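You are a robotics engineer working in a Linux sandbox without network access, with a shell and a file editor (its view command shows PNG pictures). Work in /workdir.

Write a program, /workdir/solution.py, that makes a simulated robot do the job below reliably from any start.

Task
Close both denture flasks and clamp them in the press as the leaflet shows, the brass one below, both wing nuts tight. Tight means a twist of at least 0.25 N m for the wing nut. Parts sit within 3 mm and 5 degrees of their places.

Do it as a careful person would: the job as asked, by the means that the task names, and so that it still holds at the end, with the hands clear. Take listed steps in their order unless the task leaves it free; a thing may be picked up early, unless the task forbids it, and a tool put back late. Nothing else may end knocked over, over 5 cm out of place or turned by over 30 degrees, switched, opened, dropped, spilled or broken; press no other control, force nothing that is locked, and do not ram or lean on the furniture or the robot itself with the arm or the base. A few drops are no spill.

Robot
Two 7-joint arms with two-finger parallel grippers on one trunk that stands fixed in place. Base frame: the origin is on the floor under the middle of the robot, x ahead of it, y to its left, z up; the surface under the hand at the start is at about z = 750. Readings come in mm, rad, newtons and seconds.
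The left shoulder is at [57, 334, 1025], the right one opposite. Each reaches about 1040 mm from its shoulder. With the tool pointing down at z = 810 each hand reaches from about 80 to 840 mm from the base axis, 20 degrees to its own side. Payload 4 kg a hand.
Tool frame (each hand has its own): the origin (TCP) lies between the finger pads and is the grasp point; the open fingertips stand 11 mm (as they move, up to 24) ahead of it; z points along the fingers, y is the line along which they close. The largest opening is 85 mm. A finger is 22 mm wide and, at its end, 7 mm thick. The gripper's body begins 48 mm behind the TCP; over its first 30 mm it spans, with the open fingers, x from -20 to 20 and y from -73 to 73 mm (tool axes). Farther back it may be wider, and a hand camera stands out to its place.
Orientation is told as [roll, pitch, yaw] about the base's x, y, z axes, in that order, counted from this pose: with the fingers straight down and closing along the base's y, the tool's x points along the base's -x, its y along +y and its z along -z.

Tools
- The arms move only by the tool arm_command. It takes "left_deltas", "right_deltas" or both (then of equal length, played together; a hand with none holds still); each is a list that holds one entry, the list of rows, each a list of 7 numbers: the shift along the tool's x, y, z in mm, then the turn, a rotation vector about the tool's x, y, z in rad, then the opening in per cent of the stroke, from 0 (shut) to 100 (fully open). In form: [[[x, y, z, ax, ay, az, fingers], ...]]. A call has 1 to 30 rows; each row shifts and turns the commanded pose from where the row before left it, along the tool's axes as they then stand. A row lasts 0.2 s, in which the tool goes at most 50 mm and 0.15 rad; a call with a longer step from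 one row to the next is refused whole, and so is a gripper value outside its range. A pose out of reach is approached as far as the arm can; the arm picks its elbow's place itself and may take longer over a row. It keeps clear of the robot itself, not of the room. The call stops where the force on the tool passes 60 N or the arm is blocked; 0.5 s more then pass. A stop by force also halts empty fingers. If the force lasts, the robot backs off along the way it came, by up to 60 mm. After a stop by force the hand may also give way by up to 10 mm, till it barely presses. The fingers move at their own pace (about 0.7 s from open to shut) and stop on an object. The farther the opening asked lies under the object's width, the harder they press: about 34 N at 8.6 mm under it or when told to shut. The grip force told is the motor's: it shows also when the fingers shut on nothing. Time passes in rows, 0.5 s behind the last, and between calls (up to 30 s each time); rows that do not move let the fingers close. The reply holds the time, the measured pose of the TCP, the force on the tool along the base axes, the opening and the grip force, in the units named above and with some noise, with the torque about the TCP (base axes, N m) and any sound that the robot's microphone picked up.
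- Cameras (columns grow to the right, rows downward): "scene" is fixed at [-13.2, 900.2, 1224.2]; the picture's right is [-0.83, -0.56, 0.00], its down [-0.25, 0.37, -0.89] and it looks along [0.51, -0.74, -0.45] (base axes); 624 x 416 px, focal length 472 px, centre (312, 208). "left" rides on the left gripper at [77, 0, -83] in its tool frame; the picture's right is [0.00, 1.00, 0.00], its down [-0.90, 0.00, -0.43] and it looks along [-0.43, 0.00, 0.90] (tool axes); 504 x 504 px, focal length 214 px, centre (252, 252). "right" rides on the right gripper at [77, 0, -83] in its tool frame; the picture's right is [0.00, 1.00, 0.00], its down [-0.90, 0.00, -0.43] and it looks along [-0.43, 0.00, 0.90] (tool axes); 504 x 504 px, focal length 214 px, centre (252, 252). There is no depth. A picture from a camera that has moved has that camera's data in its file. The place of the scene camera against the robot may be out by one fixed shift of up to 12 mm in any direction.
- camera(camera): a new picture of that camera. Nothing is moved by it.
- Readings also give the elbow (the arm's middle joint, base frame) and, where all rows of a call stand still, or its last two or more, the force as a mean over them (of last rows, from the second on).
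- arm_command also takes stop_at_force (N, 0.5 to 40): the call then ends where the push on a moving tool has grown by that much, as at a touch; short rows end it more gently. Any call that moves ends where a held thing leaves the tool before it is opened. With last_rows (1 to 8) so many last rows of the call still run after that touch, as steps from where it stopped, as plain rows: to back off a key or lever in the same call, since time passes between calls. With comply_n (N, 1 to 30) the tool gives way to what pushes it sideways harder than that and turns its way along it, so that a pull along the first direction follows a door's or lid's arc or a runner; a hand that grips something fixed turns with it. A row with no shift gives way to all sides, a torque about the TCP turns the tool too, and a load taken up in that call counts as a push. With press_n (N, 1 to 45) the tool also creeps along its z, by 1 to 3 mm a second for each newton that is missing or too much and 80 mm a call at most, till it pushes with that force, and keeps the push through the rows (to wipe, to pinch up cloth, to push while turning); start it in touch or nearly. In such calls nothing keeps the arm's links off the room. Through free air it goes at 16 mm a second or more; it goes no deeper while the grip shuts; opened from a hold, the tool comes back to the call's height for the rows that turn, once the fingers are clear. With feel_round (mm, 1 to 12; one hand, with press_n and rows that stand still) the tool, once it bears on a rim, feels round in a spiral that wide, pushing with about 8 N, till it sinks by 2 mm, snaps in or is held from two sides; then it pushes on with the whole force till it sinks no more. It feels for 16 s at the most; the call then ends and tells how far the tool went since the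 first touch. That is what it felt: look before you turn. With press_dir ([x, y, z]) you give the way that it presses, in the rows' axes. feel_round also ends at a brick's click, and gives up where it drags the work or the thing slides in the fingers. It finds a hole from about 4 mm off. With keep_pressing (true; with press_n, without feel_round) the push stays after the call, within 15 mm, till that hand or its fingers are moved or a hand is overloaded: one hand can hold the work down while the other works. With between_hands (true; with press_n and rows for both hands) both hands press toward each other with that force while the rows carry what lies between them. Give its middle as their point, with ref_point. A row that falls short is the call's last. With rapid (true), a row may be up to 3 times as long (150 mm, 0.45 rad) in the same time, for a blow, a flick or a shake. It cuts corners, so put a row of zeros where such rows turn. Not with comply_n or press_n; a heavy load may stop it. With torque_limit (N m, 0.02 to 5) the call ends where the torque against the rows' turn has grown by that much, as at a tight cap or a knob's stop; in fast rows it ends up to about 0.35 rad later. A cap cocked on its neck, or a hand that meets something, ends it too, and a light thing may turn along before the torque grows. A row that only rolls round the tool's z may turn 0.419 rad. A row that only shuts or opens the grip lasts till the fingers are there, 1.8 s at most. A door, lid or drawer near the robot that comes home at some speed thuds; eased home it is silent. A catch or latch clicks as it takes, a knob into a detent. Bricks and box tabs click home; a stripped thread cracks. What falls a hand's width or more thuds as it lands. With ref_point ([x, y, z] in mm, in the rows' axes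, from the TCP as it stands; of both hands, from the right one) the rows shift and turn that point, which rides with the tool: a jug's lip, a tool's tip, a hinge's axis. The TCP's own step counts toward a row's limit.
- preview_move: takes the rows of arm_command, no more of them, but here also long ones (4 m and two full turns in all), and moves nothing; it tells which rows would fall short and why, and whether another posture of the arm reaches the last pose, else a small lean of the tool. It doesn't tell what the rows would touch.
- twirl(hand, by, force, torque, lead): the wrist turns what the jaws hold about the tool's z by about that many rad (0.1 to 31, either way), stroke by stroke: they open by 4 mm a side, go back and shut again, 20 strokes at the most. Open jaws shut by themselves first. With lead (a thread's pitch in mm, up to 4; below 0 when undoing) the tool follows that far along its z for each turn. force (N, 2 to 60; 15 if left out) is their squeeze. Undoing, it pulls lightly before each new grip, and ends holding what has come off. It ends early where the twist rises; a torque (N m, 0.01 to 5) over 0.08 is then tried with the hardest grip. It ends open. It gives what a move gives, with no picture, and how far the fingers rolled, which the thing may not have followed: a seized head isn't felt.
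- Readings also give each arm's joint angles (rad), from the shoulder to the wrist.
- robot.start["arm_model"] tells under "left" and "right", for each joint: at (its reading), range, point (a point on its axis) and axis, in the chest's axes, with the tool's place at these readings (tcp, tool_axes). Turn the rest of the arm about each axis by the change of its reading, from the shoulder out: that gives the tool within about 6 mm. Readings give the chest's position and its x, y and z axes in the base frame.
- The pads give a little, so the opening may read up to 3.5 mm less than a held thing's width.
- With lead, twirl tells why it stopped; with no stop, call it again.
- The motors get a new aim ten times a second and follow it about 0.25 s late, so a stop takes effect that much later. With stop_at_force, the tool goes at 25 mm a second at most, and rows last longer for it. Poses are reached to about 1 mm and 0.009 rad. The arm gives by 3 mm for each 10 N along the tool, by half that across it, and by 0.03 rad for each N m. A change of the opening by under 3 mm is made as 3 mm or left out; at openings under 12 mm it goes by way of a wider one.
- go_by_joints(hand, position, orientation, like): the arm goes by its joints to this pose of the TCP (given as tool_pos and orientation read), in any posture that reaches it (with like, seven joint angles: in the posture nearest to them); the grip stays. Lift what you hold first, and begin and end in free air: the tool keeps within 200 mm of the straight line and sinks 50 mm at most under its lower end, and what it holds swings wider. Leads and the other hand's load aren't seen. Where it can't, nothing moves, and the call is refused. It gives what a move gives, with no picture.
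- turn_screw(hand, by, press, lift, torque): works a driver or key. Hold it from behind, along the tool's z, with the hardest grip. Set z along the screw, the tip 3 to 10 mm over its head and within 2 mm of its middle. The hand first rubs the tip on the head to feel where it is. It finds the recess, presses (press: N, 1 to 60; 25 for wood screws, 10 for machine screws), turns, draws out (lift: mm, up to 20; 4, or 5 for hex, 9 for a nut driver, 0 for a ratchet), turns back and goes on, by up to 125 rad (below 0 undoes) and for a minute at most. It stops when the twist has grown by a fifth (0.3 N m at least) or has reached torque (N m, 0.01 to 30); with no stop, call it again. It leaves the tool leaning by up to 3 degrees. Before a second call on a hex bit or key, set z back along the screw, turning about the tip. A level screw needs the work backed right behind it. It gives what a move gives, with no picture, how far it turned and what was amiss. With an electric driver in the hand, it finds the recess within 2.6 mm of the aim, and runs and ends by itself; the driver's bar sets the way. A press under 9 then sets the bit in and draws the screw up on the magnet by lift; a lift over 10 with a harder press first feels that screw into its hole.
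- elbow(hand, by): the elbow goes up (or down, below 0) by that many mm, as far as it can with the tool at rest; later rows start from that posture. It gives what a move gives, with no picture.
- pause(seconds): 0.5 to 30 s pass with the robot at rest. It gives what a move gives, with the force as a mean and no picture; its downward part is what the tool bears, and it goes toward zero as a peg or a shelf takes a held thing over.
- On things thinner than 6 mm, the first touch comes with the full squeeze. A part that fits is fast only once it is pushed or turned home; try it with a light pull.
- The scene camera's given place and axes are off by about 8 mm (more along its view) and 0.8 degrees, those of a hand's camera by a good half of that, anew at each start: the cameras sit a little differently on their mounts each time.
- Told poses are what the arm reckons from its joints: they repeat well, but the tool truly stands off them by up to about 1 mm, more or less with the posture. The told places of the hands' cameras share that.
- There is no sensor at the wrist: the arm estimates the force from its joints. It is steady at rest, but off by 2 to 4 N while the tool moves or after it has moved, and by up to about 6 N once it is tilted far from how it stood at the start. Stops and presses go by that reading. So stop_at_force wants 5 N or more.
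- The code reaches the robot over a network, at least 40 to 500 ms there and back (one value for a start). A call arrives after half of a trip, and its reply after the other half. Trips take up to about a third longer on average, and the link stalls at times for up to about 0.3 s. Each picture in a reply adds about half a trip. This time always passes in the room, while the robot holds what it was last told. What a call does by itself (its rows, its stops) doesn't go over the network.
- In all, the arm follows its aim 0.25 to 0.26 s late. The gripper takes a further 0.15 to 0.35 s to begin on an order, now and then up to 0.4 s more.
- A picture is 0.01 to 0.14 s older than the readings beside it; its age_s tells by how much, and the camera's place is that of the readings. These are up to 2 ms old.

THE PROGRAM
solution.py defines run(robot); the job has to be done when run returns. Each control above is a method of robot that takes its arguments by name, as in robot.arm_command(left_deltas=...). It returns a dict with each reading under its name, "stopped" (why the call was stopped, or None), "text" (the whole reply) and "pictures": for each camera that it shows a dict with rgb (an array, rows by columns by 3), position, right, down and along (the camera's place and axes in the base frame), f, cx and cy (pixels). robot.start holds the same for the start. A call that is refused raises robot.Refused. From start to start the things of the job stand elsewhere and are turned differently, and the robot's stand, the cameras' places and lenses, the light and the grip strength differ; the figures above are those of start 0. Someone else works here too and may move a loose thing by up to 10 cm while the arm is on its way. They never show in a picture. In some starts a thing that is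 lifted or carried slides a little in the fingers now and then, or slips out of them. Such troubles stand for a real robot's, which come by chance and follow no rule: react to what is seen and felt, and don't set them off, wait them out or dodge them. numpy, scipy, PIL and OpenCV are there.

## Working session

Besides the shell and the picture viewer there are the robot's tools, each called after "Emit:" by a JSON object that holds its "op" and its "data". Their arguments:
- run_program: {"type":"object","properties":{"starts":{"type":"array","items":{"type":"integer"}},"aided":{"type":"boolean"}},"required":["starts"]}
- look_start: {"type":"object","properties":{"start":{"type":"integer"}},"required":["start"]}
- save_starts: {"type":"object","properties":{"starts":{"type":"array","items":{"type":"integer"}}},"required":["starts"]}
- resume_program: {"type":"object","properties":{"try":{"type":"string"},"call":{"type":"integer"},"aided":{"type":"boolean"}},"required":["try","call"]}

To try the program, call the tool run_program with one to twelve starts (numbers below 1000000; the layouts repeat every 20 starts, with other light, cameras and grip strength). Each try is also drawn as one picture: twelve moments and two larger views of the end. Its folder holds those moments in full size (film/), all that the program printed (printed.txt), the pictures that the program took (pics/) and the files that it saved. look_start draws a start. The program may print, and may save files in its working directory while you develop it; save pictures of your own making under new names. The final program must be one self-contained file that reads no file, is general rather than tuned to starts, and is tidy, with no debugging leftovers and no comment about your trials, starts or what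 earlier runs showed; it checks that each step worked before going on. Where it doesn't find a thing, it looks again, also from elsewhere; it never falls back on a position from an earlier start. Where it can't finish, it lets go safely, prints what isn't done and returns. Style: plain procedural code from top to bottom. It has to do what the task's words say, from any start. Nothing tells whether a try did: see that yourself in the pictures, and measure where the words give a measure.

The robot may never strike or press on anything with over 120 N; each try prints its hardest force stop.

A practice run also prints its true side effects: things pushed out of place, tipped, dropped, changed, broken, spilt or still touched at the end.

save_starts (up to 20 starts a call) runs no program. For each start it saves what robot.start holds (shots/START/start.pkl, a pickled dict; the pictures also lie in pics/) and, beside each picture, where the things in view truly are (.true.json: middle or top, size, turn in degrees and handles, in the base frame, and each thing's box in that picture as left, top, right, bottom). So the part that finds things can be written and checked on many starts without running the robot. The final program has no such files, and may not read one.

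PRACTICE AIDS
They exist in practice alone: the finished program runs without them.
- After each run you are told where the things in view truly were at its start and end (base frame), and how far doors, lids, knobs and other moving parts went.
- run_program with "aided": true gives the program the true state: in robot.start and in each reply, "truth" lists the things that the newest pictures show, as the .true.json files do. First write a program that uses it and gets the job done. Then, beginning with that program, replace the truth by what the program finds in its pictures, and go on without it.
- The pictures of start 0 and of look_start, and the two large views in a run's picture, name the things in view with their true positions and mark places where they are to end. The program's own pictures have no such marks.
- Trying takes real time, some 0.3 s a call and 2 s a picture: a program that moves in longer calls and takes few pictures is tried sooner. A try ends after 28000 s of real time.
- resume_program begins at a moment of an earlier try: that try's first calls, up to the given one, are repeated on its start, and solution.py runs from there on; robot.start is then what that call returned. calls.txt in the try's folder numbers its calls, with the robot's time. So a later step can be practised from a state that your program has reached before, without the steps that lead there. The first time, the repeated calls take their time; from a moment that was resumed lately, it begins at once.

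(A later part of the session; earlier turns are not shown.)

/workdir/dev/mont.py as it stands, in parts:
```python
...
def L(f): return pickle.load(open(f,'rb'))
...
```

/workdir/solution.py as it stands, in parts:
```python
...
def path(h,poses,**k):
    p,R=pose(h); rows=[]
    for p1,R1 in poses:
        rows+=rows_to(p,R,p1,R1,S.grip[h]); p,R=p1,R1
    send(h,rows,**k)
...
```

View /workdir/view/a.png

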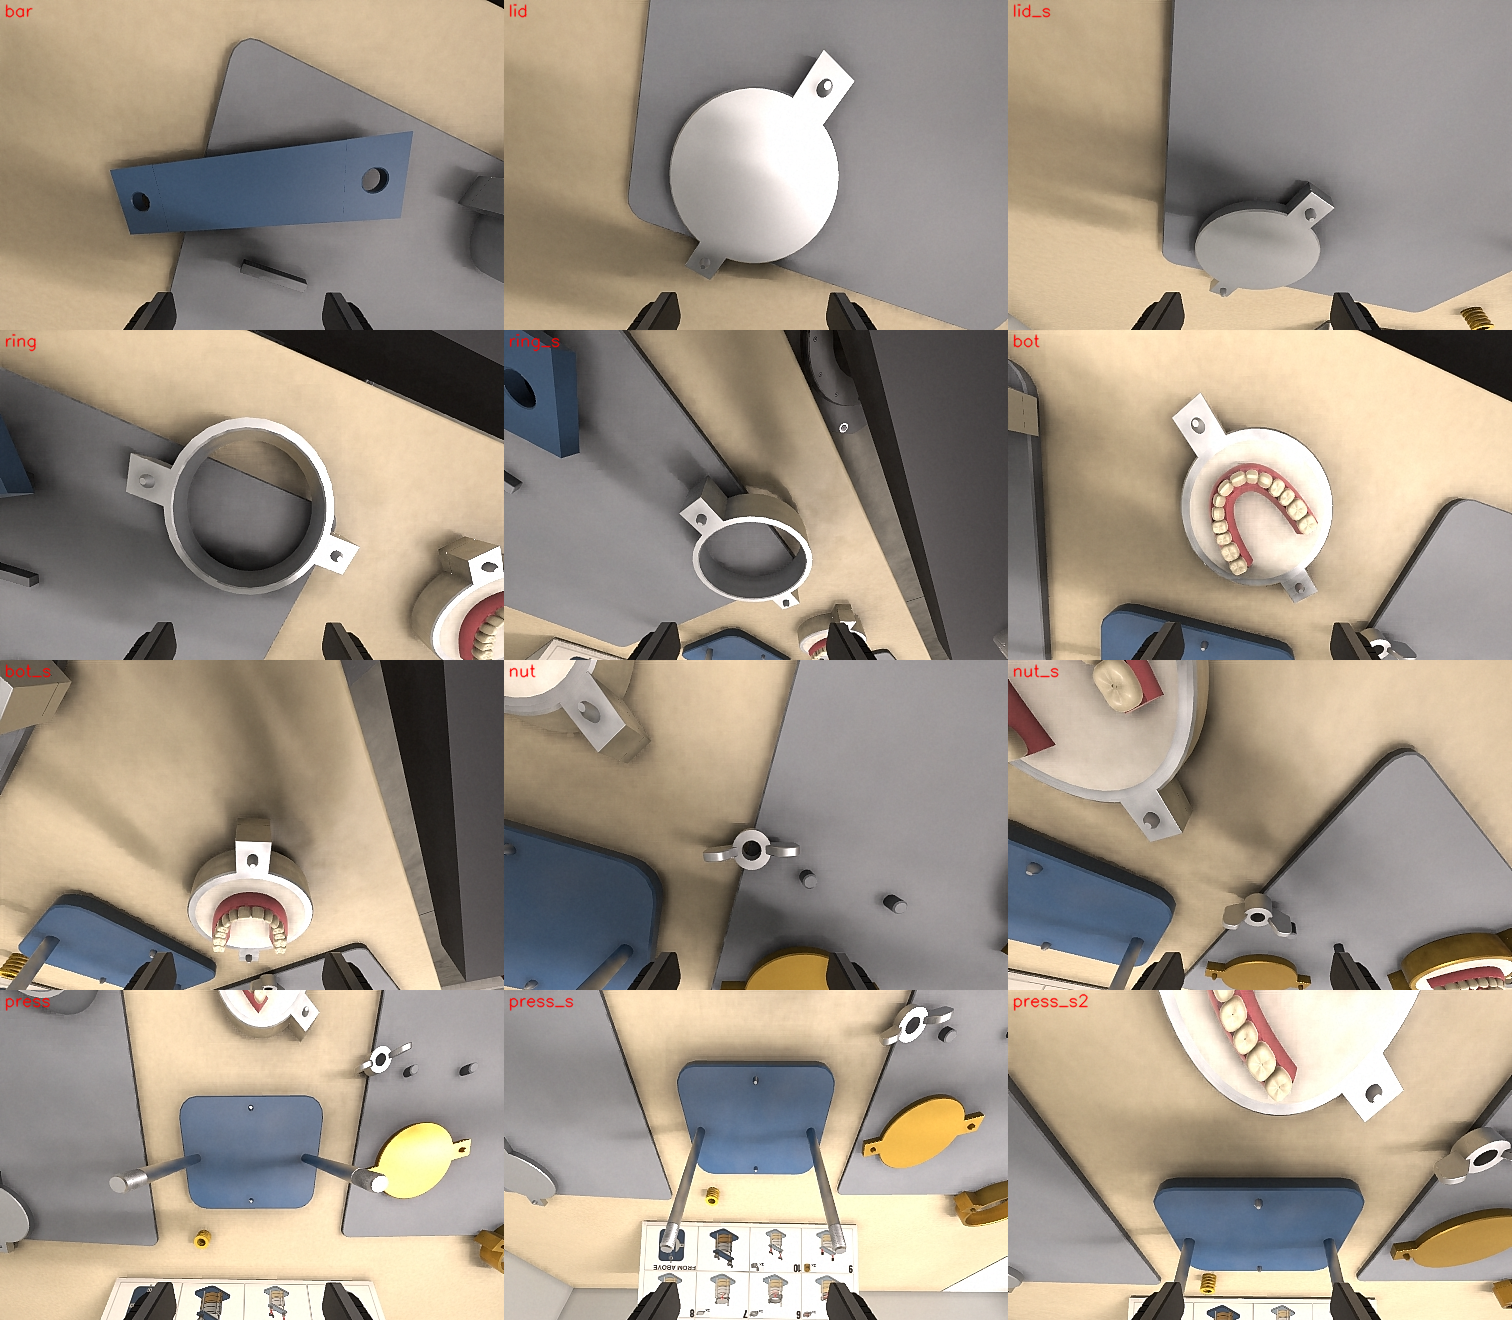

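```bash
cd /workdir; cat > dev/base1.py <<'EOF'
import numpy as np, cv2, pickle, math
from scipy.spatial.transform import Rotation as Rot
DOWN = np.diag([-1.0, 1.0, -1.0])
class S: pass
def rot(v): return Rot.from_rotvec(v).as_matrix()
def frame(p=(0,0,0), v=(0,0,0)):
    F=np.eye(4); F[:3,:3]=rot(np.array(v,float)); F[:3,3]=p; return F
def shift(x=0,y=0,z=0): return frame((x,y,z))
def spin(a): return frame(v=(0,0,a))
FLIP=np.diag([-1.0,1,-1,1])
inv=np.linalg.inv
def to_frame(q): return frame(q[:3],(q[4],q[5],0))@spin(q[3])@FLIP
def to_pose(F,near=2.6):
    U=F@FLIP; z=U[:3,2]; ax=np.array([-z[1],z[0],0]); s=np.linalg.norm(ax)
    t=ax*(math.atan2(s,z[2])/s if s>1e-9 else 1)
    Y=rot(-t)@U[:3,:3]; y=math.atan2(Y[1,0],Y[0,0]); y+=2*math.pi*round((near-y)/2/math.pi)
    return np.array([*F[:3,3],y,t[0],t[1]])
def tool(h):
    F=np.eye(4);F[:3,:3]=Rot.from_euler('xyz',S.r[h+'_orientation']).as_matrix()@DOWN;F[:3,3]=S.r[h+'_tool_pos'];return F
def init(robot):
    S.robot=robot; S.r=robot.start
    if 'left_tool_pos' not in S.r: S.r=robot.pause(seconds=0.5)
    S.grip={h:(100 if S.r[h+'_finger_gap']>80 else 0 if S.r[h+'_gripper_force']>5 else S.r[h+'_finger_gap']/.85) for h in ('left','right')}
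    S.aim={h:to_pose(tool(h),(2.55-S.r[h+'_joint angles'][6])/0.9) for h in ('left','right')}
def leg(q0,q1,step,turn):
    d=q1-q0
    n=max(np.linalg.norm(d[:3])/step,(abs(d[3])+np.linalg.norm(d[4:]))/turn)
    if n<1e-6: return [q1]
    n=math.ceil(n*1.3) if n>1 else 1
    s=np.arange(1,n+1)/n
    w=np.minimum(1,np.minimum(s-.5/n,1-s+.5/n)/.22) if n>2 else np.ones(n)
    return [q0+d*k for k in np.cumsum(w)/w.sum()]
def play(h,qs,**k):
    for i in range(0,len(qs),30):
        rows=[];A=to_frame(S.aim[h])
        for q in qs[i:i+30]:
            B=to_frame(q);D=inv(A)@B;A=B
            rows.append([*map(float,D[:3,3]),*map(float,Rot.from_matrix(D[:3,:3]).as_rotvec()),S.grip[h]])
        S.r=S.robot.arm_command(**{h+'_deltas':[rows]},**k); S.aim[h]=np.array(q)
        if S.r['stopped']:
            print('STOP',S.r['stopped']); S.aim[h]=to_pose(tool(h),q[3]); return False
    return True
def go(h,*qs,step=48,turn=0.145,**k):
    out=[];q0=S.aim[h]
    for q in qs:
        if np.shape(q)==(4,4): q=to_pose(q,q0[3])
        out+=leg(q0,np.array(q,float),step,turn); q0=np.array(q,float)
    return play(h,out,**k)
def grip(h,g):
    S.grip[h]=g; play(h,[S.aim[h]]); return S.r[h+'_finger_gap']
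def over(q,z): q=np.array(q);q[2]=z;return q
def travel(h,q,z=985,**k):
    if np.shape(q)==(4,4): q=to_pose(q)
    a=S.aim[h]
    return go(h,over(a,max(z,a[2])),over(q,max(z,q[2])),q,**k)
def tip(g): return 11+math.sqrt(57.15**2-(g/2-5.7)**2)-43.73
def truth():
    return S.robot.camera(camera='scene')['truth']
def T(name,k=0):
    return [t for t in truth() if t['name']==name][k]
def tframe(t): return shift(*t['centre'][:2],t['centre'][2]-t['size'][2]/2)@spin(math.radians(t['yaw']))
def short(t): return t['name'],t['centre'],t['yaw'],'tilt',t['tilt'],t['foot_top_z']
def force(h,s=0.8):
    S.r=S.robot.pause(seconds=s); return S.r[h+'_wrist_force'],S.r[h+'_moment'],S.r[h+'_finger_gap']
def snap(h,name):
    r=S.robot.camera(camera=h); pic=r['pictures'][h]
    pickle.dump(dict(pic=pic,tool={a:tool(a) for a in S.aim},truth=r.get('truth')),open(f'{name}.pkl','wb'))
    return r
def err(h): return (to_pose(tool(h),S.aim[h][3])-S.aim[h]).round(3)
def pick_best(F,P,Gs):
    def cost(G): return max(abs(to_pose(F@G)[3]-2.6),abs(to_pose(P@G)[3]-2.6))
    return min(Gs,key=cost)
EOF
cat dev/base1.py > solution.py; cat >> solution.py <<'EOF'
def put(h,P,G,name,g):
    q=to_pose(P@G)
    travel(h,over(q,q[2]+16),z=995,step=30); print('above',force(h),err(h), short(T(name)))
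    snap(h,name.replace(' ','_')+'_above')
    go(h,over(q,q[2]-4),step=4,stop_at_force=9); print('down',S.r[h+'_tool_pos'],q[:3],force(h))
    grip(h,g); go(h,over(S.aim[h],985)); print(short(T(name)))
def run(robot):
    init(robot); h='left'
    go('right',[350,-400,1050,0,0,0])
    P=tframe(T('flask press')); print(P[:3,3])
    n='brass flask bottom'; F=tframe(T(n)); A=P@shift(z=14)
    G=pick_best(F,A,[shift(z=25+tip(60.5))@spin(math.pi/2+s*.67+k*math.pi)@FLIP for s in(-1,1) for k in (0,1)])
    S.grip[h]=90; travel(h,F@G); print('gap',grip(h,0)); go(h,over(S.aim[h],S.aim[h][2]+30),step=10)
    put(h,A,G,n,90)
    n='brass flask ring'; F=tframe(T(n)); A=P@shift(z=38)
    if 1:
        G=pick_best(F,A,[spin(j*math.pi)@shift(0,50,4+tip(24))@spin(k*math.pi)@FLIP for j in(0,1) for k in (0,1)])
    S.grip[h]=45; travel(h,F@G); print('gap',grip(h,0)); go(h,over(S.aim[h],S.aim[h][2]+30),step=10)
    put(h,A,G,n,45)
    snap(h,'after_ring')
EOF
```

```text
(no output)
```

Emit:
{"op": "run_program", "data": {"starts": [7], "aided": true}}

```text
start 7: the program ran to its end; ended at 70 s after 32 calls; force stops 0; side effects: none; picture: runs/012_start7/film.png
truly, at the start (base frame, mm): flask press middle [475.0, 129.0, 843.0], turned -79.0 degrees; brass flask bottom middle [349.0, 593.0, 775.0], turned 102.0 degrees; brass flask ring middle [534.0, 544.0, 775.0], turned 102.0 degrees; brass flask lid middle [522.0, 361.0, 766.0], turned 143.0 degrees; alloy flask bottom middle [317.0, -318.0, 778.0], turned 100.0 degrees; alloy flask ring middle [541.0, -114.0, 775.0], turned -90.0 degrees; alloy flask lid middle [556.0, -317.0, 766.0], turned -132.0 degrees; pressure bar middle [430.0, -310.0, 767.0], turned 98.0 degrees; press spring middle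 [337.0, 460.0, 769.0], turned -76.0 degrees; press spring middle [352.0, 79.0, 761.0], turned 61.0 degrees; wing nut middle [326.0, 153.0, 763.0], turned -130.0 degrees; wing nut middle [347.0, 295.0, 771.0], turned 65.0 degrees; left flask board middle [465.0, 429.0, 760.0], turned -91.0 degrees; right flask board middle [457.0, -184.0, 758.0], turned -90.0 degrees; flask press leaflet middle [785.0, 105.0, 883.0], turned -92.0 degrees
truly, at the end (base frame, mm): flask press middle [475.0, 129.0, 843.0], turned -79.0 degrees; brass flask bottom middle [353.0, 593.0, 775.0], turned 97.0 degrees; brass flask ring middle [475.0, 129.0, 783.0], turned -80.0 degrees; brass flask lid middle [522.0, 361.0, 766.0], turned 143.0 degrees; alloy flask bottom middle [317.0, -318.0, 778.0], turned 100.0 degrees; alloy flask ring middle [541.0, -114.0, 775.0], turned -90.0 degrees; alloy flask lid middle [556.0, -317.0, 766.0], turned -132.0 degrees; pressure bar middle [430.0, -310.0, 767.0], turned 98.0 degrees; press spring middle [337.0, 460.0, 769.0], turned -76.0 degrees; press spring middle [352.0, 79.0, 761.0], turned 61.0 degrees; wing nut middle [326.0, 153.0, 763.0], turned -130.0 degrees; wing nut middle [347.0, 295.0, 771.0], turned 65.0 degrees; flask press leaflet middle [785.0, 105.0, 883.0], turned -92.0 degrees; right flask board middle [457.0, -184.0, 758.0], turned -90.0 degrees; left flask board middle [465.0, 429.0, 760.0], turned -91.0 degrees
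[475. 129. 750.]
gap 58.8
STOP stopped in row 4 (left hand): the held thing left the tool; the commanded pose is now the measured one
above ([0.3, -1.2, -1.2], [0.35, -0.11, 0.08], 0.0) [-0.3   -0.1    0.522 -0.005 -0.     0.   ] ('brass flask bottom', [353.0, 593.0, 775.0], 97.0, 'tilt', 7, [749.0, 802.0])
down [474.8, 128.5, 804.0] [475.         129.         807.87833266] ([0.4, -1.4, -0.1], [0.46, 0.25, -0.08], 0.0)
('brass flask bottom', [353.0, 593.0, 775.0], 97.0, 'tilt', 7, [749.0, 802.0])
gap 24.1
above ([0.8, -2.7, -4.1], [0.67, 0.22, 0.21], 24.1) [-0.019 -0.36   0.028  0.002  0.002  0.   ] ('brass flask ring', [475.0, 129.0, 821.0], -79.0, 'tilt', 1, [803.0, 839.0])
down [426.1, 119.3, 811.9] [425.91864083 119.45955023 816.07169452] ([0.9, -2.5, -3.8], [0.44, 0.1, 0.14], 24.1)
('brass flask ring', [475.0, 129.0, 783.0], -80.0, 'tilt', 0, [766.0, 800.0])
```

```bash
cd /workdir; python3 -c "
import pickle
d=pickle.load(open('shots/0/start.pkl','rb'))
print(d.keys())
import pprint; pprint.pprint(d['arm_model'],width=200)
"; head -c 1500 runs/012_start7/calls.txt
```

```text
dict_keys(['stopped', 'text', 'time_s', 'left_tool_pos', 'left_orientation', 'left_wrist_force', 'left_moment', 'left_finger_gap', 'left_gripper_force', 'left_joint angles', 'left_elbow', 'right_tool_pos', 'right_orientation', 'right_wrist_force', 'right_moment', 'right_finger_gap', 'right_gripper_force', 'right_joint angles', 'right_elbow', 'chest position', 'chest axes', 'pictures', 'arm_model'])
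{'left': {'at': [-0.60685, 0.46216, -1.12731, 1.52297, 0.4194, 1.42157, 2.59949],
          'axis': [[0.0, 0.0, -1.0], [-0.5704, 0.8214, 0.0], [0.3663, 0.2543, 0.8951], [0.4194, 0.8135, -0.4028], [0.8472, -0.5102, -0.1484], [0.5159, 0.8567, -0.0002], [0.0001, -0.0003, -1.0]],
          'point': [[60.0, 330.0, -128.4], [56.9, 334.4, 0.0], [130.4, 393.2, 188.3], [204.8, 441.5, 379.2], [378.7, 330.0, 350.8], [468.3, 275.8, 335.1], [468.2, 275.6, 167.6]],
          'range': [[-3.05433, 3.05433], [-2.19911, 2.19911], [-3.05433, 3.05433], [0.03491, 2.53073], [-3.05433, 3.05433], [-2.04204, 2.04204], [-3.05433, 3.05433]],
          'slides': [False, False, False, False, False, False, False],
          'tcp': [468.2, 275.5, 25.6],
          'tool_axes': [[-1.0, 0.0, -0.0001], [0.0, 1.0, -0.0003], [0.0001, -0.0003, -1.0]]},
 'right': {'at': [0.13247, 0.37769, -0.56269, 1.41511, 0.20228, 1.40324, 2.44521],
           'axis': [[0.0, 0.0, 1.0], [-0.1321, 0.9912, 0.0], [-0.3655, -0.0487, -0.9295], [-0.6033, 0.7729, 0.1967], [-0.7569, -0.6326, 0.164], [-0.6414, 0.7672, -0.0014], [-0.0031, -0.0007, 1.0]],
           'point': [[60.0, -330.0, -128.4], [60.7, -335.3, 0.0], [138.4, -331.4, 195.6], [211.5, -316.2, 392.4], [365.4, -179.5, 359.4], [445.5, -112.3, 342.1], [445.9, -112.1, 174.6]],
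           'range': [[-3.05433, 3.05433], [-2.19911, 2.19911], [-3.05433, 3.05433], [0.03491, 2.53073], [-3.05433, 3.05433], [-2.04204, 2.04204], [-3.05433, 3.05433]],
           'slides': [False, False, False, False, False, False, False],
           'tcp': [446.3, -112.0, 32.6],
           'tool_axes': [[-1.0, 0.0001, -0.0031], [0.0001, 1.0, 0.0007], [0.0031, 0.0007, -1.0]]}}
1 4.6 s arm_command
2 4.7 s camera
3 4.9 s camera
4 12.8 s arm_command
5 18.6 s arm_command
6 20.5 s arm_command
7 21.9 s arm_command
8 28.5 s arm_command
9 32.2 s arm_command
10 33.6 s pause
11 33.7 s camera
12 33.9 s camera
13 36.2 s arm_command
14 37.6 s pause
15 39.2 s arm_command
16 40.8 s arm_command
17 41.0 s camera
18 41.2 s camera
19 48.0 s arm_command
20 49.4 s arm_command
21 51.1 s arm_command
22 57.8 s arm_command
23 61.4 s arm_command
24 62.8 s pause
25 62.9 s camera
26 63.1 s camera
27 65.2 s arm_command
28 66.7 s pause
29 67.9 s arm_command
30 69.7 s arm_command
31 69.8 s camera
32 70.0 s camera
```

```bash
cd /workdir; grep -h "^move" runs/00[345]*/printed.txt | head -30; python3 -c "
import sys; sys.path.insert(0,'dev')
from mont import *
for n in 'bar lid ring bot nut press'.split():
    p,R=L(f'runs/004_start0/{n}.pkl')['pose']; print(n,p,np.arctan2(-R[1,0],-R[0,0]).round(2))
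"; grep -n "right" runs/011_start7/solution.py | tail -5; cat runs/011_start7/printed.txt | head -20
```

```text
move right [ 400. -300. 1100.] err [-0.4 -0.2  0.5] [-0.005 -0.003 -0.002] t 1.6 [] [-0.335, 0.086, -0.457, 1.604, 0.033, 1.457, 3.019]
move left [ 450.  250. 1100.] err [-0.4  0.6  0.6] [ 0.    -0.002  0.   ] t 2.8 [] [-0.576, 0.394, -1.159, 1.431, 0.363, 1.545, 2.58]
move left [ 759.6  200.  1039.9] err [ 0.1 -0.2 -1.3] [-0.001 -0.002 -0.002] t 5.3 [] [-0.175, 0.733, -0.848, 1.225, 0.969, 0.932, 2.339]
move left [ 759.6    0.  1039.9] err [-0.4  0.5  1.1] [-0.     0.004 -0.003] t 7.8 [] [0.319, 0.897, -0.724, 0.812, 1.016, 1.173, 2.224]
move left [709.2   0.  949.9] err [ 0.7 -0.8 -0.5] [ 0.001 -0.001  0.008] t 9.9 [] [0.288, 0.86, -0.675, 1.216, 1.145, 0.949, 1.897]
move left [709.2 200.  949.9] err [-0.7  0.9 -1.2] [ 0.    -0.    -0.002] t 12.0 [] [-0.168, 0.693, -0.724, 1.576, 1.134, 0.67, 2.026]
move left [ 600.  200. 1050.] err [-0.3 -0.4  0.6] [ 0.005 -0.007  0.004] t 13.8 [] [-0.15, 0.756, -0.944, 0.981, 0.592, 1.632, 2.553]
move left [ 600.  250. 1000.] err [-0.8 -0.3  0.2] [-0.002  0.    -0.005] t 14.8 [] [-0.281, 0.768, -0.941, 1.148, 0.6, 1.494, 2.587]
move left [ 620.    0. 1000.] err [ 0.   1.5 -0.6] [-0.004  0.005  0.   ] t 17.5 [] [0.363, 1.019, -0.822, 0.504, 0.688, 1.756, 2.41]
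move left [ 450.  250. 1050.] err [ 0.  -0.2  0.1] [0.002 0.    0.   ] t 20.7 [] [-0.574, 0.424, -1.136, 1.566, 0.387, 1.4, 2.548]
move left [ 450.  250. 1050.] err [ 0.1 -0.4 -0.7] [-0.003  0.002  0.002] t 22.5 [] [-0.457, 0.351, -0.915, 1.567, 0.281, 1.367, 1.859]
move left [ 450.  250. 1050.] err [-0.1  0.3  0.9] [ 0.004  0.002 -0.006] t 24.2 [] [-0.344, 0.293, -0.721, 1.574, 0.197, 1.342, 1.138]
move left [ 450.  250. 1050.] err [ 0.7 -0.1 -0.7] [0.002 0.    0.005] t 26.2 [] [-0.223, 0.271, -0.555, 1.576, 0.147, 1.335, 0.398]
move left [ 450.  250. 1050.] err [-0.3 -0.2  0.3] [-0.002 -0.002  0.002] t 28.0 [] [-0.127, 0.253, -0.421, 1.578, 0.103, 1.335, -0.262]
move left [ 450.  250. 1050.] err [-0.7 -0.1  0.1] [0.004 0.    0.002] t 30.2 [] [-0.291, 0.281, -0.649, 1.578, 0.176, 1.339, 0.764]
move left [ 450.  250. 1050.] err [-0.5 -0.2 -0.5] [ 0.002  0.007 -0.004] t 33.8 [] [-0.565, 0.424, -1.121, 1.562, 0.38, 1.403, 2.552]
move left [ 450.  250. 1050.] err [1.  0.6 0.3] [ 0.    -0.004  0.003] t 35.6 [] [-0.665, 0.672, -1.548, 1.564, 0.672, 1.56, 3.06]
move left [ 450.  250. 1050.] err [-1.6 -1.5 -0.9] [ 0.004  0.001 -0.342] t 37.0 [] [-0.482, 1.131, -2.103, 1.571, 1.066, 2.049, 3.063]
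move left [ 450.  250. 1050.] err [-2.2 -2.1 -0.7] [-0.003  0.002 -1.134] t 37.8 [] [-0.482, 1.127, -2.105, 1.578, 1.068, 2.046, 3.063]
move left [ 450.  250. 1050.] err [-3.  -2.7 -1.8] [-0.002  0.003 -1.834] t 38.5 [] [-0.482, 1.129, -2.105, 1.583, 1.066, 2.044, 3.06]
move left [ 400.  520. 1100.] err [-0.5  0.5  0.4] [ 0.005 -0.003  0.002] t 1.8 [] [-1.395, 0.628, -1.611, 1.454, 0.628, 1.684, 3.004]
move right [ 446.3 -112.  1057.4] err [-0.1  0.   0.1] [0. 0. 0.] t 2.6 [] [0.133, 0.377, -0.562, 1.415, 0.202, 1.403, 2.445]
move right [ 371.3 -242.3  980. ] err [-0.6 -0.3 -0.1] [ 0.    -0.004 -0.   ] t 4.0 [] [-0.253, 0.152, -0.592, 1.951, 0.096, 1.063, 3.061]
move right [ 371.3 -242.3  810. ] err [-0.8  0.5  0. ] [-0.002  0.009  0.004] t 5.5 [] [-0.052, 0.508, -0.428, 2.213, 0.424, 0.51, 2.733]
move right [ 370.5 -241.8  980. ] err [-0.5 -0.6 -0.4] [ 0.002 -0.005 -0.   ] t 7.1 [] [-0.269, 0.161, -0.616, 1.948, 0.105, 1.07, 3.047]
move right [ 581.3 -219.3  980. ] err [ 0.9  1.5 -1.1] [-0.004  0.01  -0.007] t 8.7 [] [-0.061, 0.648, -0.506, 1.241, 0.302, 1.337, 3.018]
move right [ 581.3 -219.3  795. ] err [ 1.8 -0.   1.6] [ 0.003 -0.009  0.001] t 10.3 [] [-0.07, 0.862, -0.489, 1.504, 0.482, 0.885, 2.861]
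move right [ 583.1 -219.3 1000. ] err [-1.1 -0.4 -0.3] [ 0.    -0.001  0.002] t 12.0 [] [-0.113, 0.637, -0.609, 1.223, 0.36, 1.374, 2.971]
move right [ 514.1 -240.  1000. ] err [ 0.8  0.4 -0.3] [ 0.002 -0.     0.004] t 13.3 [] [-0.616, 0.274, -0.946, 1.923, 0.349, 0.648, 2.941]
move right [ 514.1 -240.   817.9] err [-0.9  0.1 -0.4] [-0.003  0.001  0.   ] t 15.0 [] [0.075, 0.532, -0.098, 2.204, 0.902, -0.019, 2.386]
bar [ 370.5 -241.8  810. ] 0.3
lid [ 583.1 -219.3  796.6] 0.3
ring [336.5 -46.5 814.6] 0.31
bot [352.1 144.8 815.1] 0.3
nut [419.9 264.5 804.3] 0.3
press [514.7 115.4 959.7] -0.0
8:    S.robot=robot; S.r=robot.start; S.grip={'left':100,'right':100}; S.n=0
86:        print(Q.T@(c['position']-q),1000*Q.T@c['along'],1000*Q.T@c['right'])
move [ 0.3 -0.5 -0.2] [5.18 3.62 4.99] [-0.8, -1.4, -0.3] 6.8
pause [ 0.3 -0.5 -0.2] [2.38 3.21 6.  ] [-0.8, -1.3, 0.3] 7.9
pause [ 0.3 -0.5 -0.2] [2.38 3.21 6.  ] [-0.8, -1.3, 0.2] 9.1
zero [ 0.3 -0.5 -0.2] [2.38 3.21 6.  ] [-0.8, -1.3, 0.2] 9.9
zero [ 0.3 -0.5 -0.2] [2.38 3.21 6.  ] [-0.8, -1.3, 0.2] 10.7
corr [ 0.3 -0.4 -0.2] [-4.6 -2.8 -2. ] [-0.6, -0.8, 0.6] 11.5
corr [-0.3  0.5 -0.2] [ 1.8  2.4 -3. ] [-0.1, -1.9, -1.5] 12.4
corr [ 0.3 -0.4  0.3] [ 6.81 -2.57  3.99] [0.8, -1.4, -1.1] 13.2
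corr [0.5 0.1 0.6] [-7.   -1.03  3.99] [0.9, -1.6, -1.9] 14.0
corr [-1.1  0.1 -0.4] [-1.39  4.8  -5.99] [0.0, -2.9, -1.2] 14.8
x.3 [-1.   0.2 -0.4] [-1.4   4.8  -3.99] [0.0, -2.9, -1.2] 15.7
x.3 [-0.5 -0.6 -0.6] [-1.4   4.8  -3.99] [-0.9, -3.4, 0.4] 16.5
x.3 [-0.5 -0.5 -0.7] [-1.4   4.8  -3.99] [-0.9, -3.4, 0.4] 17.3
x.3 [ 0.5  0.  -0.4] [-1.4   4.8  -3.99] [-0.5, -1.2, 0.1] 18.1
x.3 [ 1.  -1.  -0.5] [-1.4   4.8  -3.99] [-0.3, -0.6, 1.0] 19.0
x.3 [ 0.9 -1.  -0.6] [-1.4   4.8  -3.99] [-0.3, -0.6, 0.9] 19.8
x-.6 [ 1.  -1.  -0.6] [-1.4   4.8  -3.99] [-0.4, -0.6, 0.9] 20.6
x-.6 [ 0.1  0.1 -0.7] [-1.4   4.8  -3.99] [0.7, -0.6, 0.0] 21.4
x-.6 [-0.4  0.  -0.3] [ 0.2  3.6 -4. ] [-0.2, 0.2, -0.3] 22.3
z2 [-0.5 -0.3 -2.8] [-1.39  4.8  -5.99] [-0.7, -0.6, 0.8] 23.1
```

```bash
cd /workdir
python3 - <<'EOF'
s=open('dev/base1.py').read()
s=s.replace("def to_pose(F,near=2.6):","def mid(h,p):\n    s=1 if h=='left' else -1\n    return s*2.85+math.atan2(p[1]-s*335,p[0]-60)\ndef for_hand(h,F): return to_pose(F,mid(h,F[:3,3]))\ndef to_pose(F,near):")
s=s.replace("(2.55-S.r[h+'_joint angles'][6])/0.9) for","mid(h,S.r[h+'_tool_pos'])-(1 if h=='left' else -1)*S.r[h+'_joint angles'][6]) for")
s=s.replace("q=to_pose(q)\n","q=for_hand(h,q)\n")
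s=s.replace("def pick_best(F,P,Gs):\n    def cost(G): return max(abs(to_pose(F@G)[3]-2.6),abs(to_pose(P@G)[3]-2.6))","def pick_best(h,F,P,Gs):\n    def cost(G): return max(abs(for_hand(h,A@G)[3]-mid(h,(A@G)[:3,3])) for A in (F,P))")
s+='''
def put(h,P,G,name,g,z=995,up=16):
    q=for_hand(h,P@G)
    travel(h,over(q,q[2]+up),z=z,step=35); print(name,'above',force(h),err(h), short(T(name)))
    snap(h,name.replace(' ','_')+'_above')
    go(h,over(q,q[2]-3),step=4,stop_at_force=9); print('down',S.r[h+'_tool_pos'],q[:3].round(1),force(h))
    grip(h,g); go(h,over(S.aim[h],985)); print(short(T(name)))
def take(h,F,G,g):
    S.grip[h]=g; travel(h,F@G); f0=force(h); gap=grip(h,0); go(h,over(S.aim[h],S.aim[h][2]+30),step=10); print('gap',gap,f0,force(h))
BOT=[shift(z=25+tip(60.5))@spin(math.pi/2+s*.67+k*math.pi)@FLIP for s in(-1,1) for k in (0,1)]
RING=[spin(j*math.pi)@shift(0,50,4+tip(24))@spin(k*math.pi)@FLIP for j in(0,1) for k in (0,1)]
EAR=[spin(j*math.pi)@shift(0,55.5,.6+tip(18))@spin(math.pi/2+k*math.pi)@FLIP for j in(0,1) for k in (0,1)]
def hinge(y,z,a): return shift(0,y,z)@frame(v=(a,0,0))@shift(0,-y,-z)
'''
open('dev/base1.py','w').write(s)
EOF
cat dev/base1.py > solution.py; cat >> solution.py <<'EOF'
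def run(robot):
    init(robot); h='left'
    go('right',[350,-400,1050,-.3,0,0])
    P=tframe(T('flask press'))
    n='brass flask bottom'; F=tframe(T(n)); A=P@shift(z=16); G=pick_best(h,F,A,BOT)
    take(h,F,G,90); put(h,A,G,n,90)
    n='brass flask ring'; F=tframe(T(n)); A=P@shift(z=40); G=pick_best(h,F,A,RING)
    take(h,F,G,45); put(h,A,G,n,45)
    n='brass flask lid'; F=tframe(T(n)); A=P@shift(z=68); G=EAR[0]
    if (F[:3,1]@(F[:3,3]-[60,335,750]))<0: F=F@spin(math.pi)
    S.grip[h]=40; travel(h,F@G); print('gap',grip(h,0))
    up=math.radians(70)
    go(h,*[F@hinge(-62,0,a)@G for a in np.linspace(0,up,12)[1:]])
    print(short(T(n)),S.r['left_joint angles']); snap(h,'lid_up')
    q=for_hand(h,A@shift(0,2.5,0)@hinge(-62,0,up)@G)
    travel(h,over(q,q[2]+25),z=1000,step=35); print(short(T(n)),S.r['left_joint angles'],force(h)); snap(h,'lid_above')
    def down(a):
        lean=min(a,math.radians(25),(up-a)*1.5)
        return A@shift(0,2.5*min(1,a/.8),0)@hinge(-62,0,a)@hinge(53,5,-lean)@G
    go(h,down(up),step=8); print(short(T(n)),force(h))
    for a0,a1 in((70,50),(50,30),(30,15),(15,0)):
        go(h,*[down(math.radians(a)) for a in np.linspace(a0,a1,7)[1:]]); print(a1,short(T(n)),force(h)); snap(h,f'lid{a1}')
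    grip(h,40); go(h,over(S.aim[h],985)); print(short(T(n)))
    snap(h,'after')
EOF
```

```text
(no output)
```

Emit:
{"op": "run_program", "data": {"starts": [6], "aided": true}}

```text
start 6: the program ran to its end; ended at 97 s after 67 calls; force stops 0; side effects: none; picture: runs/013_start6/film.png
truly, at the start (base frame, mm): flask press middle [582.0, 105.0, 843.0], turned -97.0 degrees; brass flask bottom middle [342.0, 421.0, 778.0], turned -17.0 degrees; brass flask ring middle [599.0, 493.0, 775.0], turned -172.0 degrees; brass flask lid middle [580.0, 309.0, 766.0], turned 144.0 degrees; alloy flask bottom middle [388.0, -60.0, 778.0], turned -47.0 degrees; alloy flask ring middle [613.0, -83.0, 775.0], turned 75.0 degrees; alloy flask lid middle [651.0, -298.0, 766.0], turned 158.0 degrees; pressure bar middle [370.0, -229.0, 764.0], turned 92.0 degrees; press spring middle [354.0, 192.0, 761.0], turned -159.0 degrees; press spring middle [469.0, 109.0, 761.0], turned -1.0 degrees; wing nut middle [333.0, 66.0, 763.0], turned -72.0 degrees; wing nut middle [340.0, 289.0, 771.0], turned 162.0 degrees; left flask board middle [480.0, 396.0, 760.0], turned -93.0 degrees; right flask board middle [505.0, -171.0, 758.0], turned -89.0 degrees; flask press leaflet middle [822.0, 99.0, 883.0], turned -84.0 degrees
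truly, at the end (base frame, mm): flask press middle [582.0, 105.0, 843.0], turned -97.0 degrees; brass flask bottom middle [587.0, 86.0, 790.0], turned -88.0 degrees; brass flask ring middle [641.0, 59.0, 789.0], turned 111.0 degrees; brass flask lid middle [580.0, 309.0, 766.0], turned 144.0 degrees; alloy flask bottom middle [388.0, -60.0, 778.0], turned -47.0 degrees; alloy flask ring middle [613.0, -83.0, 775.0], turned 75.0 degrees; alloy flask lid middle [651.0, -298.0, 766.0], turned 158.0 degrees; pressure bar middle [370.0, -229.0, 764.0], turned 92.0 degrees; press spring middle [354.0, 192.0, 761.0], turned -159.0 degrees; press spring middle [469.0, 109.0, 761.0], turned -1.0 degrees; wing nut middle [333.0, 66.0, 763.0], turned -72.0 degrees; wing nut middle [340.0, 289.0, 771.0], turned 162.0 degrees; flask press leaflet middle [822.0, 99.0, 883.0], turned -84.0 degrees; left flask board middle [480.0, 396.0, 760.0], turned -93.0 degrees; right flask board middle [505.0, -171.0, 758.0], turned -89.0 degrees
gap 60.8 ([-0.2, 1.1, 1.6], [0.03, 0.1, 0.15], 76.4) ([1.6, 1.0, -4.7], [-0.04, 0.3, -0.03], 60.8)
brass flask bottom above ([0.4, 0.2, -2.6], [0.25, 0.05, 0.11], 60.8) [-0.1   -0.1    0.022 -0.    -0.004 -0.001] ('brass flask bottom', [580.0, 101.0, 803.0], -97.0, 'tilt', 0, [782.0, 823.0])
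STOP stopped in row 7 (left hand): the force on the tool changed by as much as was asked; the commanded pose now lies on the row's line, as far along as the tool got
down [582.1, 104.8, 816.1] [582.  105.  809.9] ([-1.0, -0.4, -1.8], [0.26, 0.08, 0.12], 60.8)
('brass flask bottom', [580.0, 99.0, 792.0], -97.0, 'tilt', 8, [766.0, 818.0])
gap 23.7 ([-0.3, 1.0, 1.3], [-0.05, 0.08, 0.17], 38.0) ([-0.9, 0.3, -4.6], [-0.15, -0.11, -0.06], 23.7)
brass flask ring above ([-1.0, 1.6, -2.4], [-0.29, -0.19, 0.12], 23.7) [-1.22700e+00  2.05930e+01  1.60528e+02 -7.70000e-02 -5.00000e-03
  3.00000e-03] ('brass flask ring', [581.0, 129.0, 984.0], -101.0, 'tilt', 0, [966.0, 1001.0])
down [630.1, 119.9, 976.0] [631.6  98.9 818.1] ([-0.4, -0.4, -1.9], [0.15, -0.1, 0.11], 23.7)
('brass flask ring', [641.0, 59.0, 789.0], 111.0, 'tilt', 134, [725.0, 852.0])
gap 0.0
('brass flask lid', [580.0, 309.0, 766.0], 144.0, 'tilt', 0, [758.0, 774.0]) [3.061, -1.201, 2.058, 2.033, 1.899, 2.051, 0.435]
('brass flask lid', [580.0, 309.0, 766.0], 144.0, 'tilt', 0, [758.0, 774.0]) [2.826, -1.538, 1.236, 2.527, 2.496, 2.047, 1.499] ([-1.0, -0.4, 2.6], [0.44, 0.62, -0.13], 0.0)
('brass flask lid', [580.0, 309.0, 766.0], 144.0, 'tilt', 0, [758.0, 774.0]) ([-0.8, -0.2, 2.5], [0.31, 0.58, 0.03], 0.0)
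50 ('brass flask lid', [580.0, 309.0, 766.0], 144.0, 'tilt', 0, [758.0, 774.0]) ([-2.7, 0.5, 0.6], [0.06, -0.08, 0.13], 0.0)
30 ('brass flask lid', [580.0, 309.0, 766.0], 144.0, 'tilt', 0, [758.0, 774.0]) ([-1.4, 1.0, 0.3], [-0.08, -0.17, 0.18], 0.0)
15 ('brass flask lid', [580.0, 309.0, 766.0], 144.0, 'tilt', 0, [758.0, 774.0]) ([-0.3, 1.3, 1.0], [0.0, -0.02, 0.08], 0.0)
0 ('brass flask lid', [580.0, 309.0, 766.0], 144.0, 'tilt', 0, [758.0, 774.0]) ([-0.2, 0.0, 0.9], [0.12, 0.08, 0.12], 0.0)
('brass flask lid', [580.0, 309.0, 766.0], 144.0, 'tilt', 0, [758.0, 774.0])
```

View /workdir/runs/013_start6/film.png

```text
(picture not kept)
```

```bash
cd /workdir; cat runs/013_start6/calls.txt | head -40; ls runs/013_start6
```

```text
1 3.2 s arm_command
2 3.2 s camera
3 3.3 s camera
4 10.5 s arm_command
5 13.1 s arm_command
6 14.4 s pause
7 16.3 s arm_command
8 17.6 s arm_command
9 19.0 s pause
10 25.3 s arm_command
11 26.7 s pause
12 26.7 s camera
13 26.8 s camera
14 28.8 s arm_command
15 30.2 s pause
16 31.5 s arm_command
17 33.2 s arm_command
18 33.3 s camera
19 33.4 s camera
20 37.9 s arm_command
21 39.3 s pause
22 40.6 s arm_command
23 42.0 s arm_command
24 43.3 s pause
25 48.2 s arm_command
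26 49.6 s pause
27 49.6 s camera
28 49.7 s camera
29 51.7 s arm_command
30 53.1 s pause
31 54.2 s arm_command
32 55.2 s arm_command
33 55.2 s camera
34 55.3 s camera
35 62.1 s arm_command
36 64.7 s arm_command
37 65.8 s arm_command
38 68.7 s arm_command
39 68.7 s camera
40 68.8 s camera
after.pkl
brass_flask_bottom_above.pkl
brass_flask_ring_above.pkl
calls.txt
film
film.png
lid0.pkl
lid15.pkl
lid30.pkl
lid50.pkl
lid_above.pkl
lid_up.pkl
pics
printed.txt
solution.py
```

```bash
cd /workdir; cat > solution.py <<'EOF'
def run(robot):
    print(robot.start['text']); print({k:v for k,v in robot.start.items() if k not in('text','pictures','arm_model','truth')})
EOF
```

```text
(no output)
```

Emit:
{"op": "resume_program", "data": {"try": "013_start6", "call": 25, "aided": true}}

```text
start 6: the program ran to its end; ended at 48 s after 0 calls; force stops 0; side effects: flasks brass ring is still touched; picture: runs/014_start6/film.png
truly, at the start (base frame, mm): flask press middle [582.0, 105.0, 843.0], turned -97.0 degrees; brass flask bottom middle [342.0, 421.0, 778.0], turned -17.0 degrees; brass flask ring middle [599.0, 493.0, 775.0], turned -172.0 degrees; brass flask lid middle [580.0, 309.0, 766.0], turned 144.0 degrees; alloy flask bottom middle [388.0, -60.0, 778.0], turned -47.0 degrees; alloy flask ring middle [613.0, -83.0, 775.0], turned 75.0 degrees; alloy flask lid middle [651.0, -298.0, 766.0], turned 158.0 degrees; pressure bar middle [370.0, -229.0, 764.0], turned 92.0 degrees; press spring middle [354.0, 192.0, 761.0], turned -159.0 degrees; press spring middle [469.0, 109.0, 761.0], turned -1.0 degrees; wing nut middle [333.0, 66.0, 763.0], turned -72.0 degrees; wing nut middle [340.0, 289.0, 771.0], turned 162.0 degrees; left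 flask board middle [480.0, 396.0, 760.0], turned -93.0 degrees; right flask board middle [505.0, -171.0, 758.0], turned -89.0 degrees; flask press leaflet middle [822.0, 99.0, 883.0], turned -84.0 degrees
truly, at the end (base frame, mm): flask press middle [582.0, 105.0, 843.0], turned -97.0 degrees; brass flask bottom middle [580.0, 99.0, 792.0], turned -97.0 degrees; brass flask ring middle [581.0, 130.0, 984.0], turned -102.0 degrees; brass flask lid middle [580.0, 309.0, 766.0], turned 144.0 degrees; alloy flask bottom middle [388.0, -60.0, 778.0], turned -47.0 degrees; alloy flask ring middle [613.0, -83.0, 775.0], turned 75.0 degrees; alloy flask lid middle [651.0, -298.0, 766.0], turned 158.0 degrees; pressure bar middle [370.0, -229.0, 764.0], turned 92.0 degrees; press spring middle [354.0, 192.0, 761.0], turned -159.0 degrees; press spring middle [469.0, 109.0, 761.0], turned -1.0 degrees; wing nut middle [333.0, 66.0, 763.0], turned -72.0 degrees; wing nut middle [340.0, 289.0, 771.0], turned 162.0 degrees; flask press leaflet middle [822.0, 99.0, 883.0], turned -84.0 degrees; left flask board middle [480.0, 396.0, 760.0], turned -93.0 degrees; right flask board middle [505.0, -171.0, 758.0], turned -89.0 degrees
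time_s: 48.2
left_tool_pos: [630.3, 119.6, 994.6]
left_orientation: [-0.002, 0.002, -1.779]
left_wrist_force: [-1.3, 0.8, -4.0]
left_moment: [-0.19, -0.18, 0.14]
left_finger_gap: 23.7
left_gripper_force: 43.9
left_joint angles: [3.061, -1.094, 1.641, 0.89, 1.152, 1.815, -2.208]
left_elbow: [431.0, 348.0, 1223.1]
left hand out of reach, approached as far as the arm can: row 19 (row 19: joint 1 at its end (1 is at the shoulder); short by 15.0 mm and 0.052 rad)
right_tool_pos: [349.8, -399.5, 1049.7]
right_orientation: [0.0, 0.0, -0.3]
right_wrist_force: [-0.3, -0.3, -1.4]
right_moment: [-0.03, 0.12, 0.28]
right_finger_gap: 85.2
right_gripper_force: 0.0
right_joint angles: [0.405, -0.033, 0.632, 1.876, 0.019, 1.292, 3.061]
right_elbow: [52.9, -340.0, 1445.2]
left joints allow a turn about the tool's z of: [5.236, -0.873]
chest position: [0.0, 0.1, 1024.9]
chest axes: [[1.0, 0.0, 0.0], [0.0, 1.0, 0.0], [0.0, 0.0, 1.0]]
{'stopped': None, 'time_s': 48.2, 'left_tool_pos': [630.3, 119.6, 994.6], 'left_orientation': [-0.002, 0.002, -1.779], 'left_wrist_force': [-1.3, 0.8, -4.0], 'left_moment': [-0.19, -0.18, 0.14], 'left_finger_gap': 23.7, 'left_gripper_force': 43.9, 'left_joint angles': [3.061, -1.094, 1.641, 0.89, 1.152, 1.815, -2.208], 'left_elbow': [431.0, 348.0, 1223.1], 'left hand out of reach, approached as far as the arm can': 'row 19 (row 19: joint 1 at its end (1 is at the shoulder); short by 15.0 mm and 0.052 rad)', 'right_tool_pos': [349.8, -399.5, 1049.7], 'right_orientation': [0.0, 0.0, -0.3], 'right_wrist_force': [-0.3, -0.3, -1.4], 'right_moment': [-0.03, 0.12, 0.28], 'right_finger_gap': 85.2, 'right_gripper_force': 0.0, 'right_joint angles': [0.405, -0.033, 0.632, 1.876, 0.019, 1.292, 3.061], 'right_elbow': [52.9, -340.0, 1445.2], "left joints allow a turn about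 the tool's z of": [5.236, -0.873], 'chest position': [0.0, 0.1, 1024.9], 'chest axes': [[1.0, 0.0, 0.0], [0.0, 1.0, 0.0], [0.0, 0.0, 1.0]]}
```

```bash
cd /workdir; cat > dev/kin.py <<'EOF'
import numpy as np, pickle, math
exec(open('/workdir/dev/base1.py').read())
def fk(m,j):
    R=np.eye(3);t=np.zeros(3);ax=[];pt=[]
    for a,p,d in zip(np.array(m['axis']),np.array(m['point']),np.array(j)-m['at']):
        ax.append(R@a);pt.append(R@p+t)
        Q=rot(a*d); t=t+R@(p-Q@p); R=R@Q
    F=np.eye(4);F[:3,:3]=R@np.array(m['tool_axes']).T;F[:3,3]=R@m['tcp']+t
    ax=np.array(ax);pt=np.array(pt)
    J=np.vstack([np.cross(ax,F[:3,3]-pt).T/1000,ax.T])
    F[2,3]+=1024.8
    return F,J,pt+[0,0,1024.8]
def ik(m,j,F,lam=1e-4):
    j=np.array(j,float);lo,hi=np.array(m['range']).T
    for it in range(30):
        A,J,_=fk(m,j)
        e=np.r_[(F[:3,3]-A[:3,3])/1000,Rot.from_matrix(F[:3,:3]@A[:3,:3].T).as_rotvec()]
        if np.abs(e).max()<1e-4: break
        d=J.T@np.linalg.solve(J@J.T+lam*np.eye(6),e)
        fix=(j+d>hi)|(j+d<lo)
        if fix.any():
            J=J*~fix; d=J.T@np.linalg.solve(J@J.T+lam*np.eye(6),e)
        j=np.clip(j+d*min(1,.2/np.abs(d).max()),lo,hi)
    return j,np.abs(e).max()
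if __name__=='__main__':
    np.set_printoptions(precision=3,suppress=True)
    m=pickle.load(open('/workdir/shots/0/start.pkl','rb'))['arm_model']['left']
    j=[-0.574, 0.424, -1.136, 1.566, 0.387, 1.4, 2.548]
    print(fk(m,j)[0])
    for y in np.arange(0,3.3,.1):
        j,e=ik(m,j,to_frame([450,250,1050,y,0,0]))
        if round(y*10)%8==0: print(y,j,e)
    d=pickle.load(open('/workdir/shots/6/start.pkl','rb'));m=d['arm_model']['left'];j=m['at'];h='left'
    P=shift(582,105,750)@spin(math.radians(-97))
    q=to_pose(fk(m,j)[0],0)
    def mv(*qs):
        global q,j
        for q1 in qs:
            for r in leg(q,q1,20,.06): j,e=ik(m,j,to_frame(r))
            q=q1;print(q,j,round(e,4))
    for F,A,Gs in((shift(342,421,758)@spin(math.radians(-17)),P@shift(z=16),BOT),(shift(599,493,758)@spin(math.radians(-172)),P@shift(z=40),RING)):
        G=pick_best(h,F,A,Gs);a=for_hand(h,F@G);b=for_hand(h,A@G)
        mv(over(q,max(985,q[2])),over(a,985),a,over(a,995),over(b,995),b)
    print([ (np.round(pickle.load(open(f'/workdir/shots/{s}/start.pkl','rb'))['left_joint angles'],1).tolist(),np.round(pickle.load(open(f'/workdir/shots/{s}/start.pkl','rb'))['right_joint angles'],1).tolist()) for s in range(0,20,4)])
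EOF
python3 dev/kin.py
```

```text
[[  -1.       0.001   -0.     449.502]
 [   0.001    1.      -0.002  249.285]
 [   0.      -0.002   -1.    1050.434]
 [   0.       0.       0.       1.   ]]
0.0 [-0.573  0.425 -1.134  1.566  0.389  1.4    2.547] 1.695717536392749e-06
0.8 [-0.465  0.348 -0.921  1.569  0.281  1.365  1.857] 1.812978694601952e-07
1.6 [-0.351  0.301 -0.737  1.572  0.206  1.347  1.132] 1.1774449865242786e-07
2.4000000000000004 [-0.241  0.272 -0.578  1.576  0.152  1.338  0.387] 6.455190729664847e-05
3.2 [-0.139  0.253 -0.437  1.579  0.11   1.333 -0.37 ] 4.326384971232855e-05
[ 464.1    283.3   1042.7      0.001   -0.001    0.   ] [ 2.352 -0.808  1.411  1.61   0.798  1.658  2.22 ] 0.0
[342.    421.    985.      3.746  -0.      0.   ] [ 1.747 -0.051  2.082  2.048  0.05   1.069 -0.293] 0.0
[342.    421.    801.878   3.746  -0.      0.   ] [ 2.282 -0.526  2.517  2.341  0.715  0.464 -0.963] 0.0001
[342.    421.    995.      3.746  -0.      0.   ] [ 1.665 -0.026  2.016  2.026  0.026  1.105 -0.265] 0.0001
[582.    105.    995.      2.349  -0.      0.   ] [ 3.054 -0.866  2.022  1.104  0.755  1.566 -0.053] 0.0
[582.    105.    809.878   2.349  -0.      0.   ] [ 3.038 -1.066  2.145  1.382  0.916  1.185 -0.201] 0.0
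[582.    105.    985.      2.349  -0.      0.   ] [ 3.049 -0.874  2.026  1.127  0.76   1.542 -0.061] 0.0
[605.959 443.487 985.      3.281  -0.      0.   ] [ 2.453 -0.797  2.167  1.176  0.637  1.469 -0.327] 0.0
[605.959 443.487 786.072   3.281  -0.      0.   ] [ 2.47  -1.019  2.311  1.441  0.814  1.045 -0.478] 0.0
[605.959 443.487 995.      3.281  -0.      0.   ] [ 2.457 -0.789  2.164  1.153  0.631  1.494 -0.319] 0.0
[631.627  98.907 995.      4.59   -0.      0.   ] [ 3.051 -1.159  1.47   0.919  1.29   1.869 -2.38 ] 0.0394
[631.627  98.907 818.072   4.59   -0.      0.   ] [ 3.021 -1.347  1.684  1.15   1.321  1.561 -2.464] 0.0
[([-0.6, 0.5, -1.1, 1.5, 0.4, 1.4, 2.6], [0.1, 0.4, -0.6, 1.4, 0.2, 1.4, 2.4]), ([2.4, -0.8, 1.4, 1.5, 0.8, 1.7, 2.2], [-0.1, 0.3, -0.8, 1.5, 0.2, 1.4, 2.5]), ([0.6, 0.5, 1.2, 1.4, -0.4, 1.5, -2.6], [-0.0, 0.6, -0.6, 1.4, 0.3, 1.3, 2.5]), ([-0.4, 0.7, -1.3, 1.4, 0.7, 1.5, 2.3], [-0.1, 0.5, -0.7, 1.4, 0.4, 1.4, 2.5]), ([0.3, 0.3, 0.8, 1.6, -0.2, 1.4, -2.6], [0.8, 0.3, -0.0, 1.4, 0.0, 1.4, 2.3])]
```

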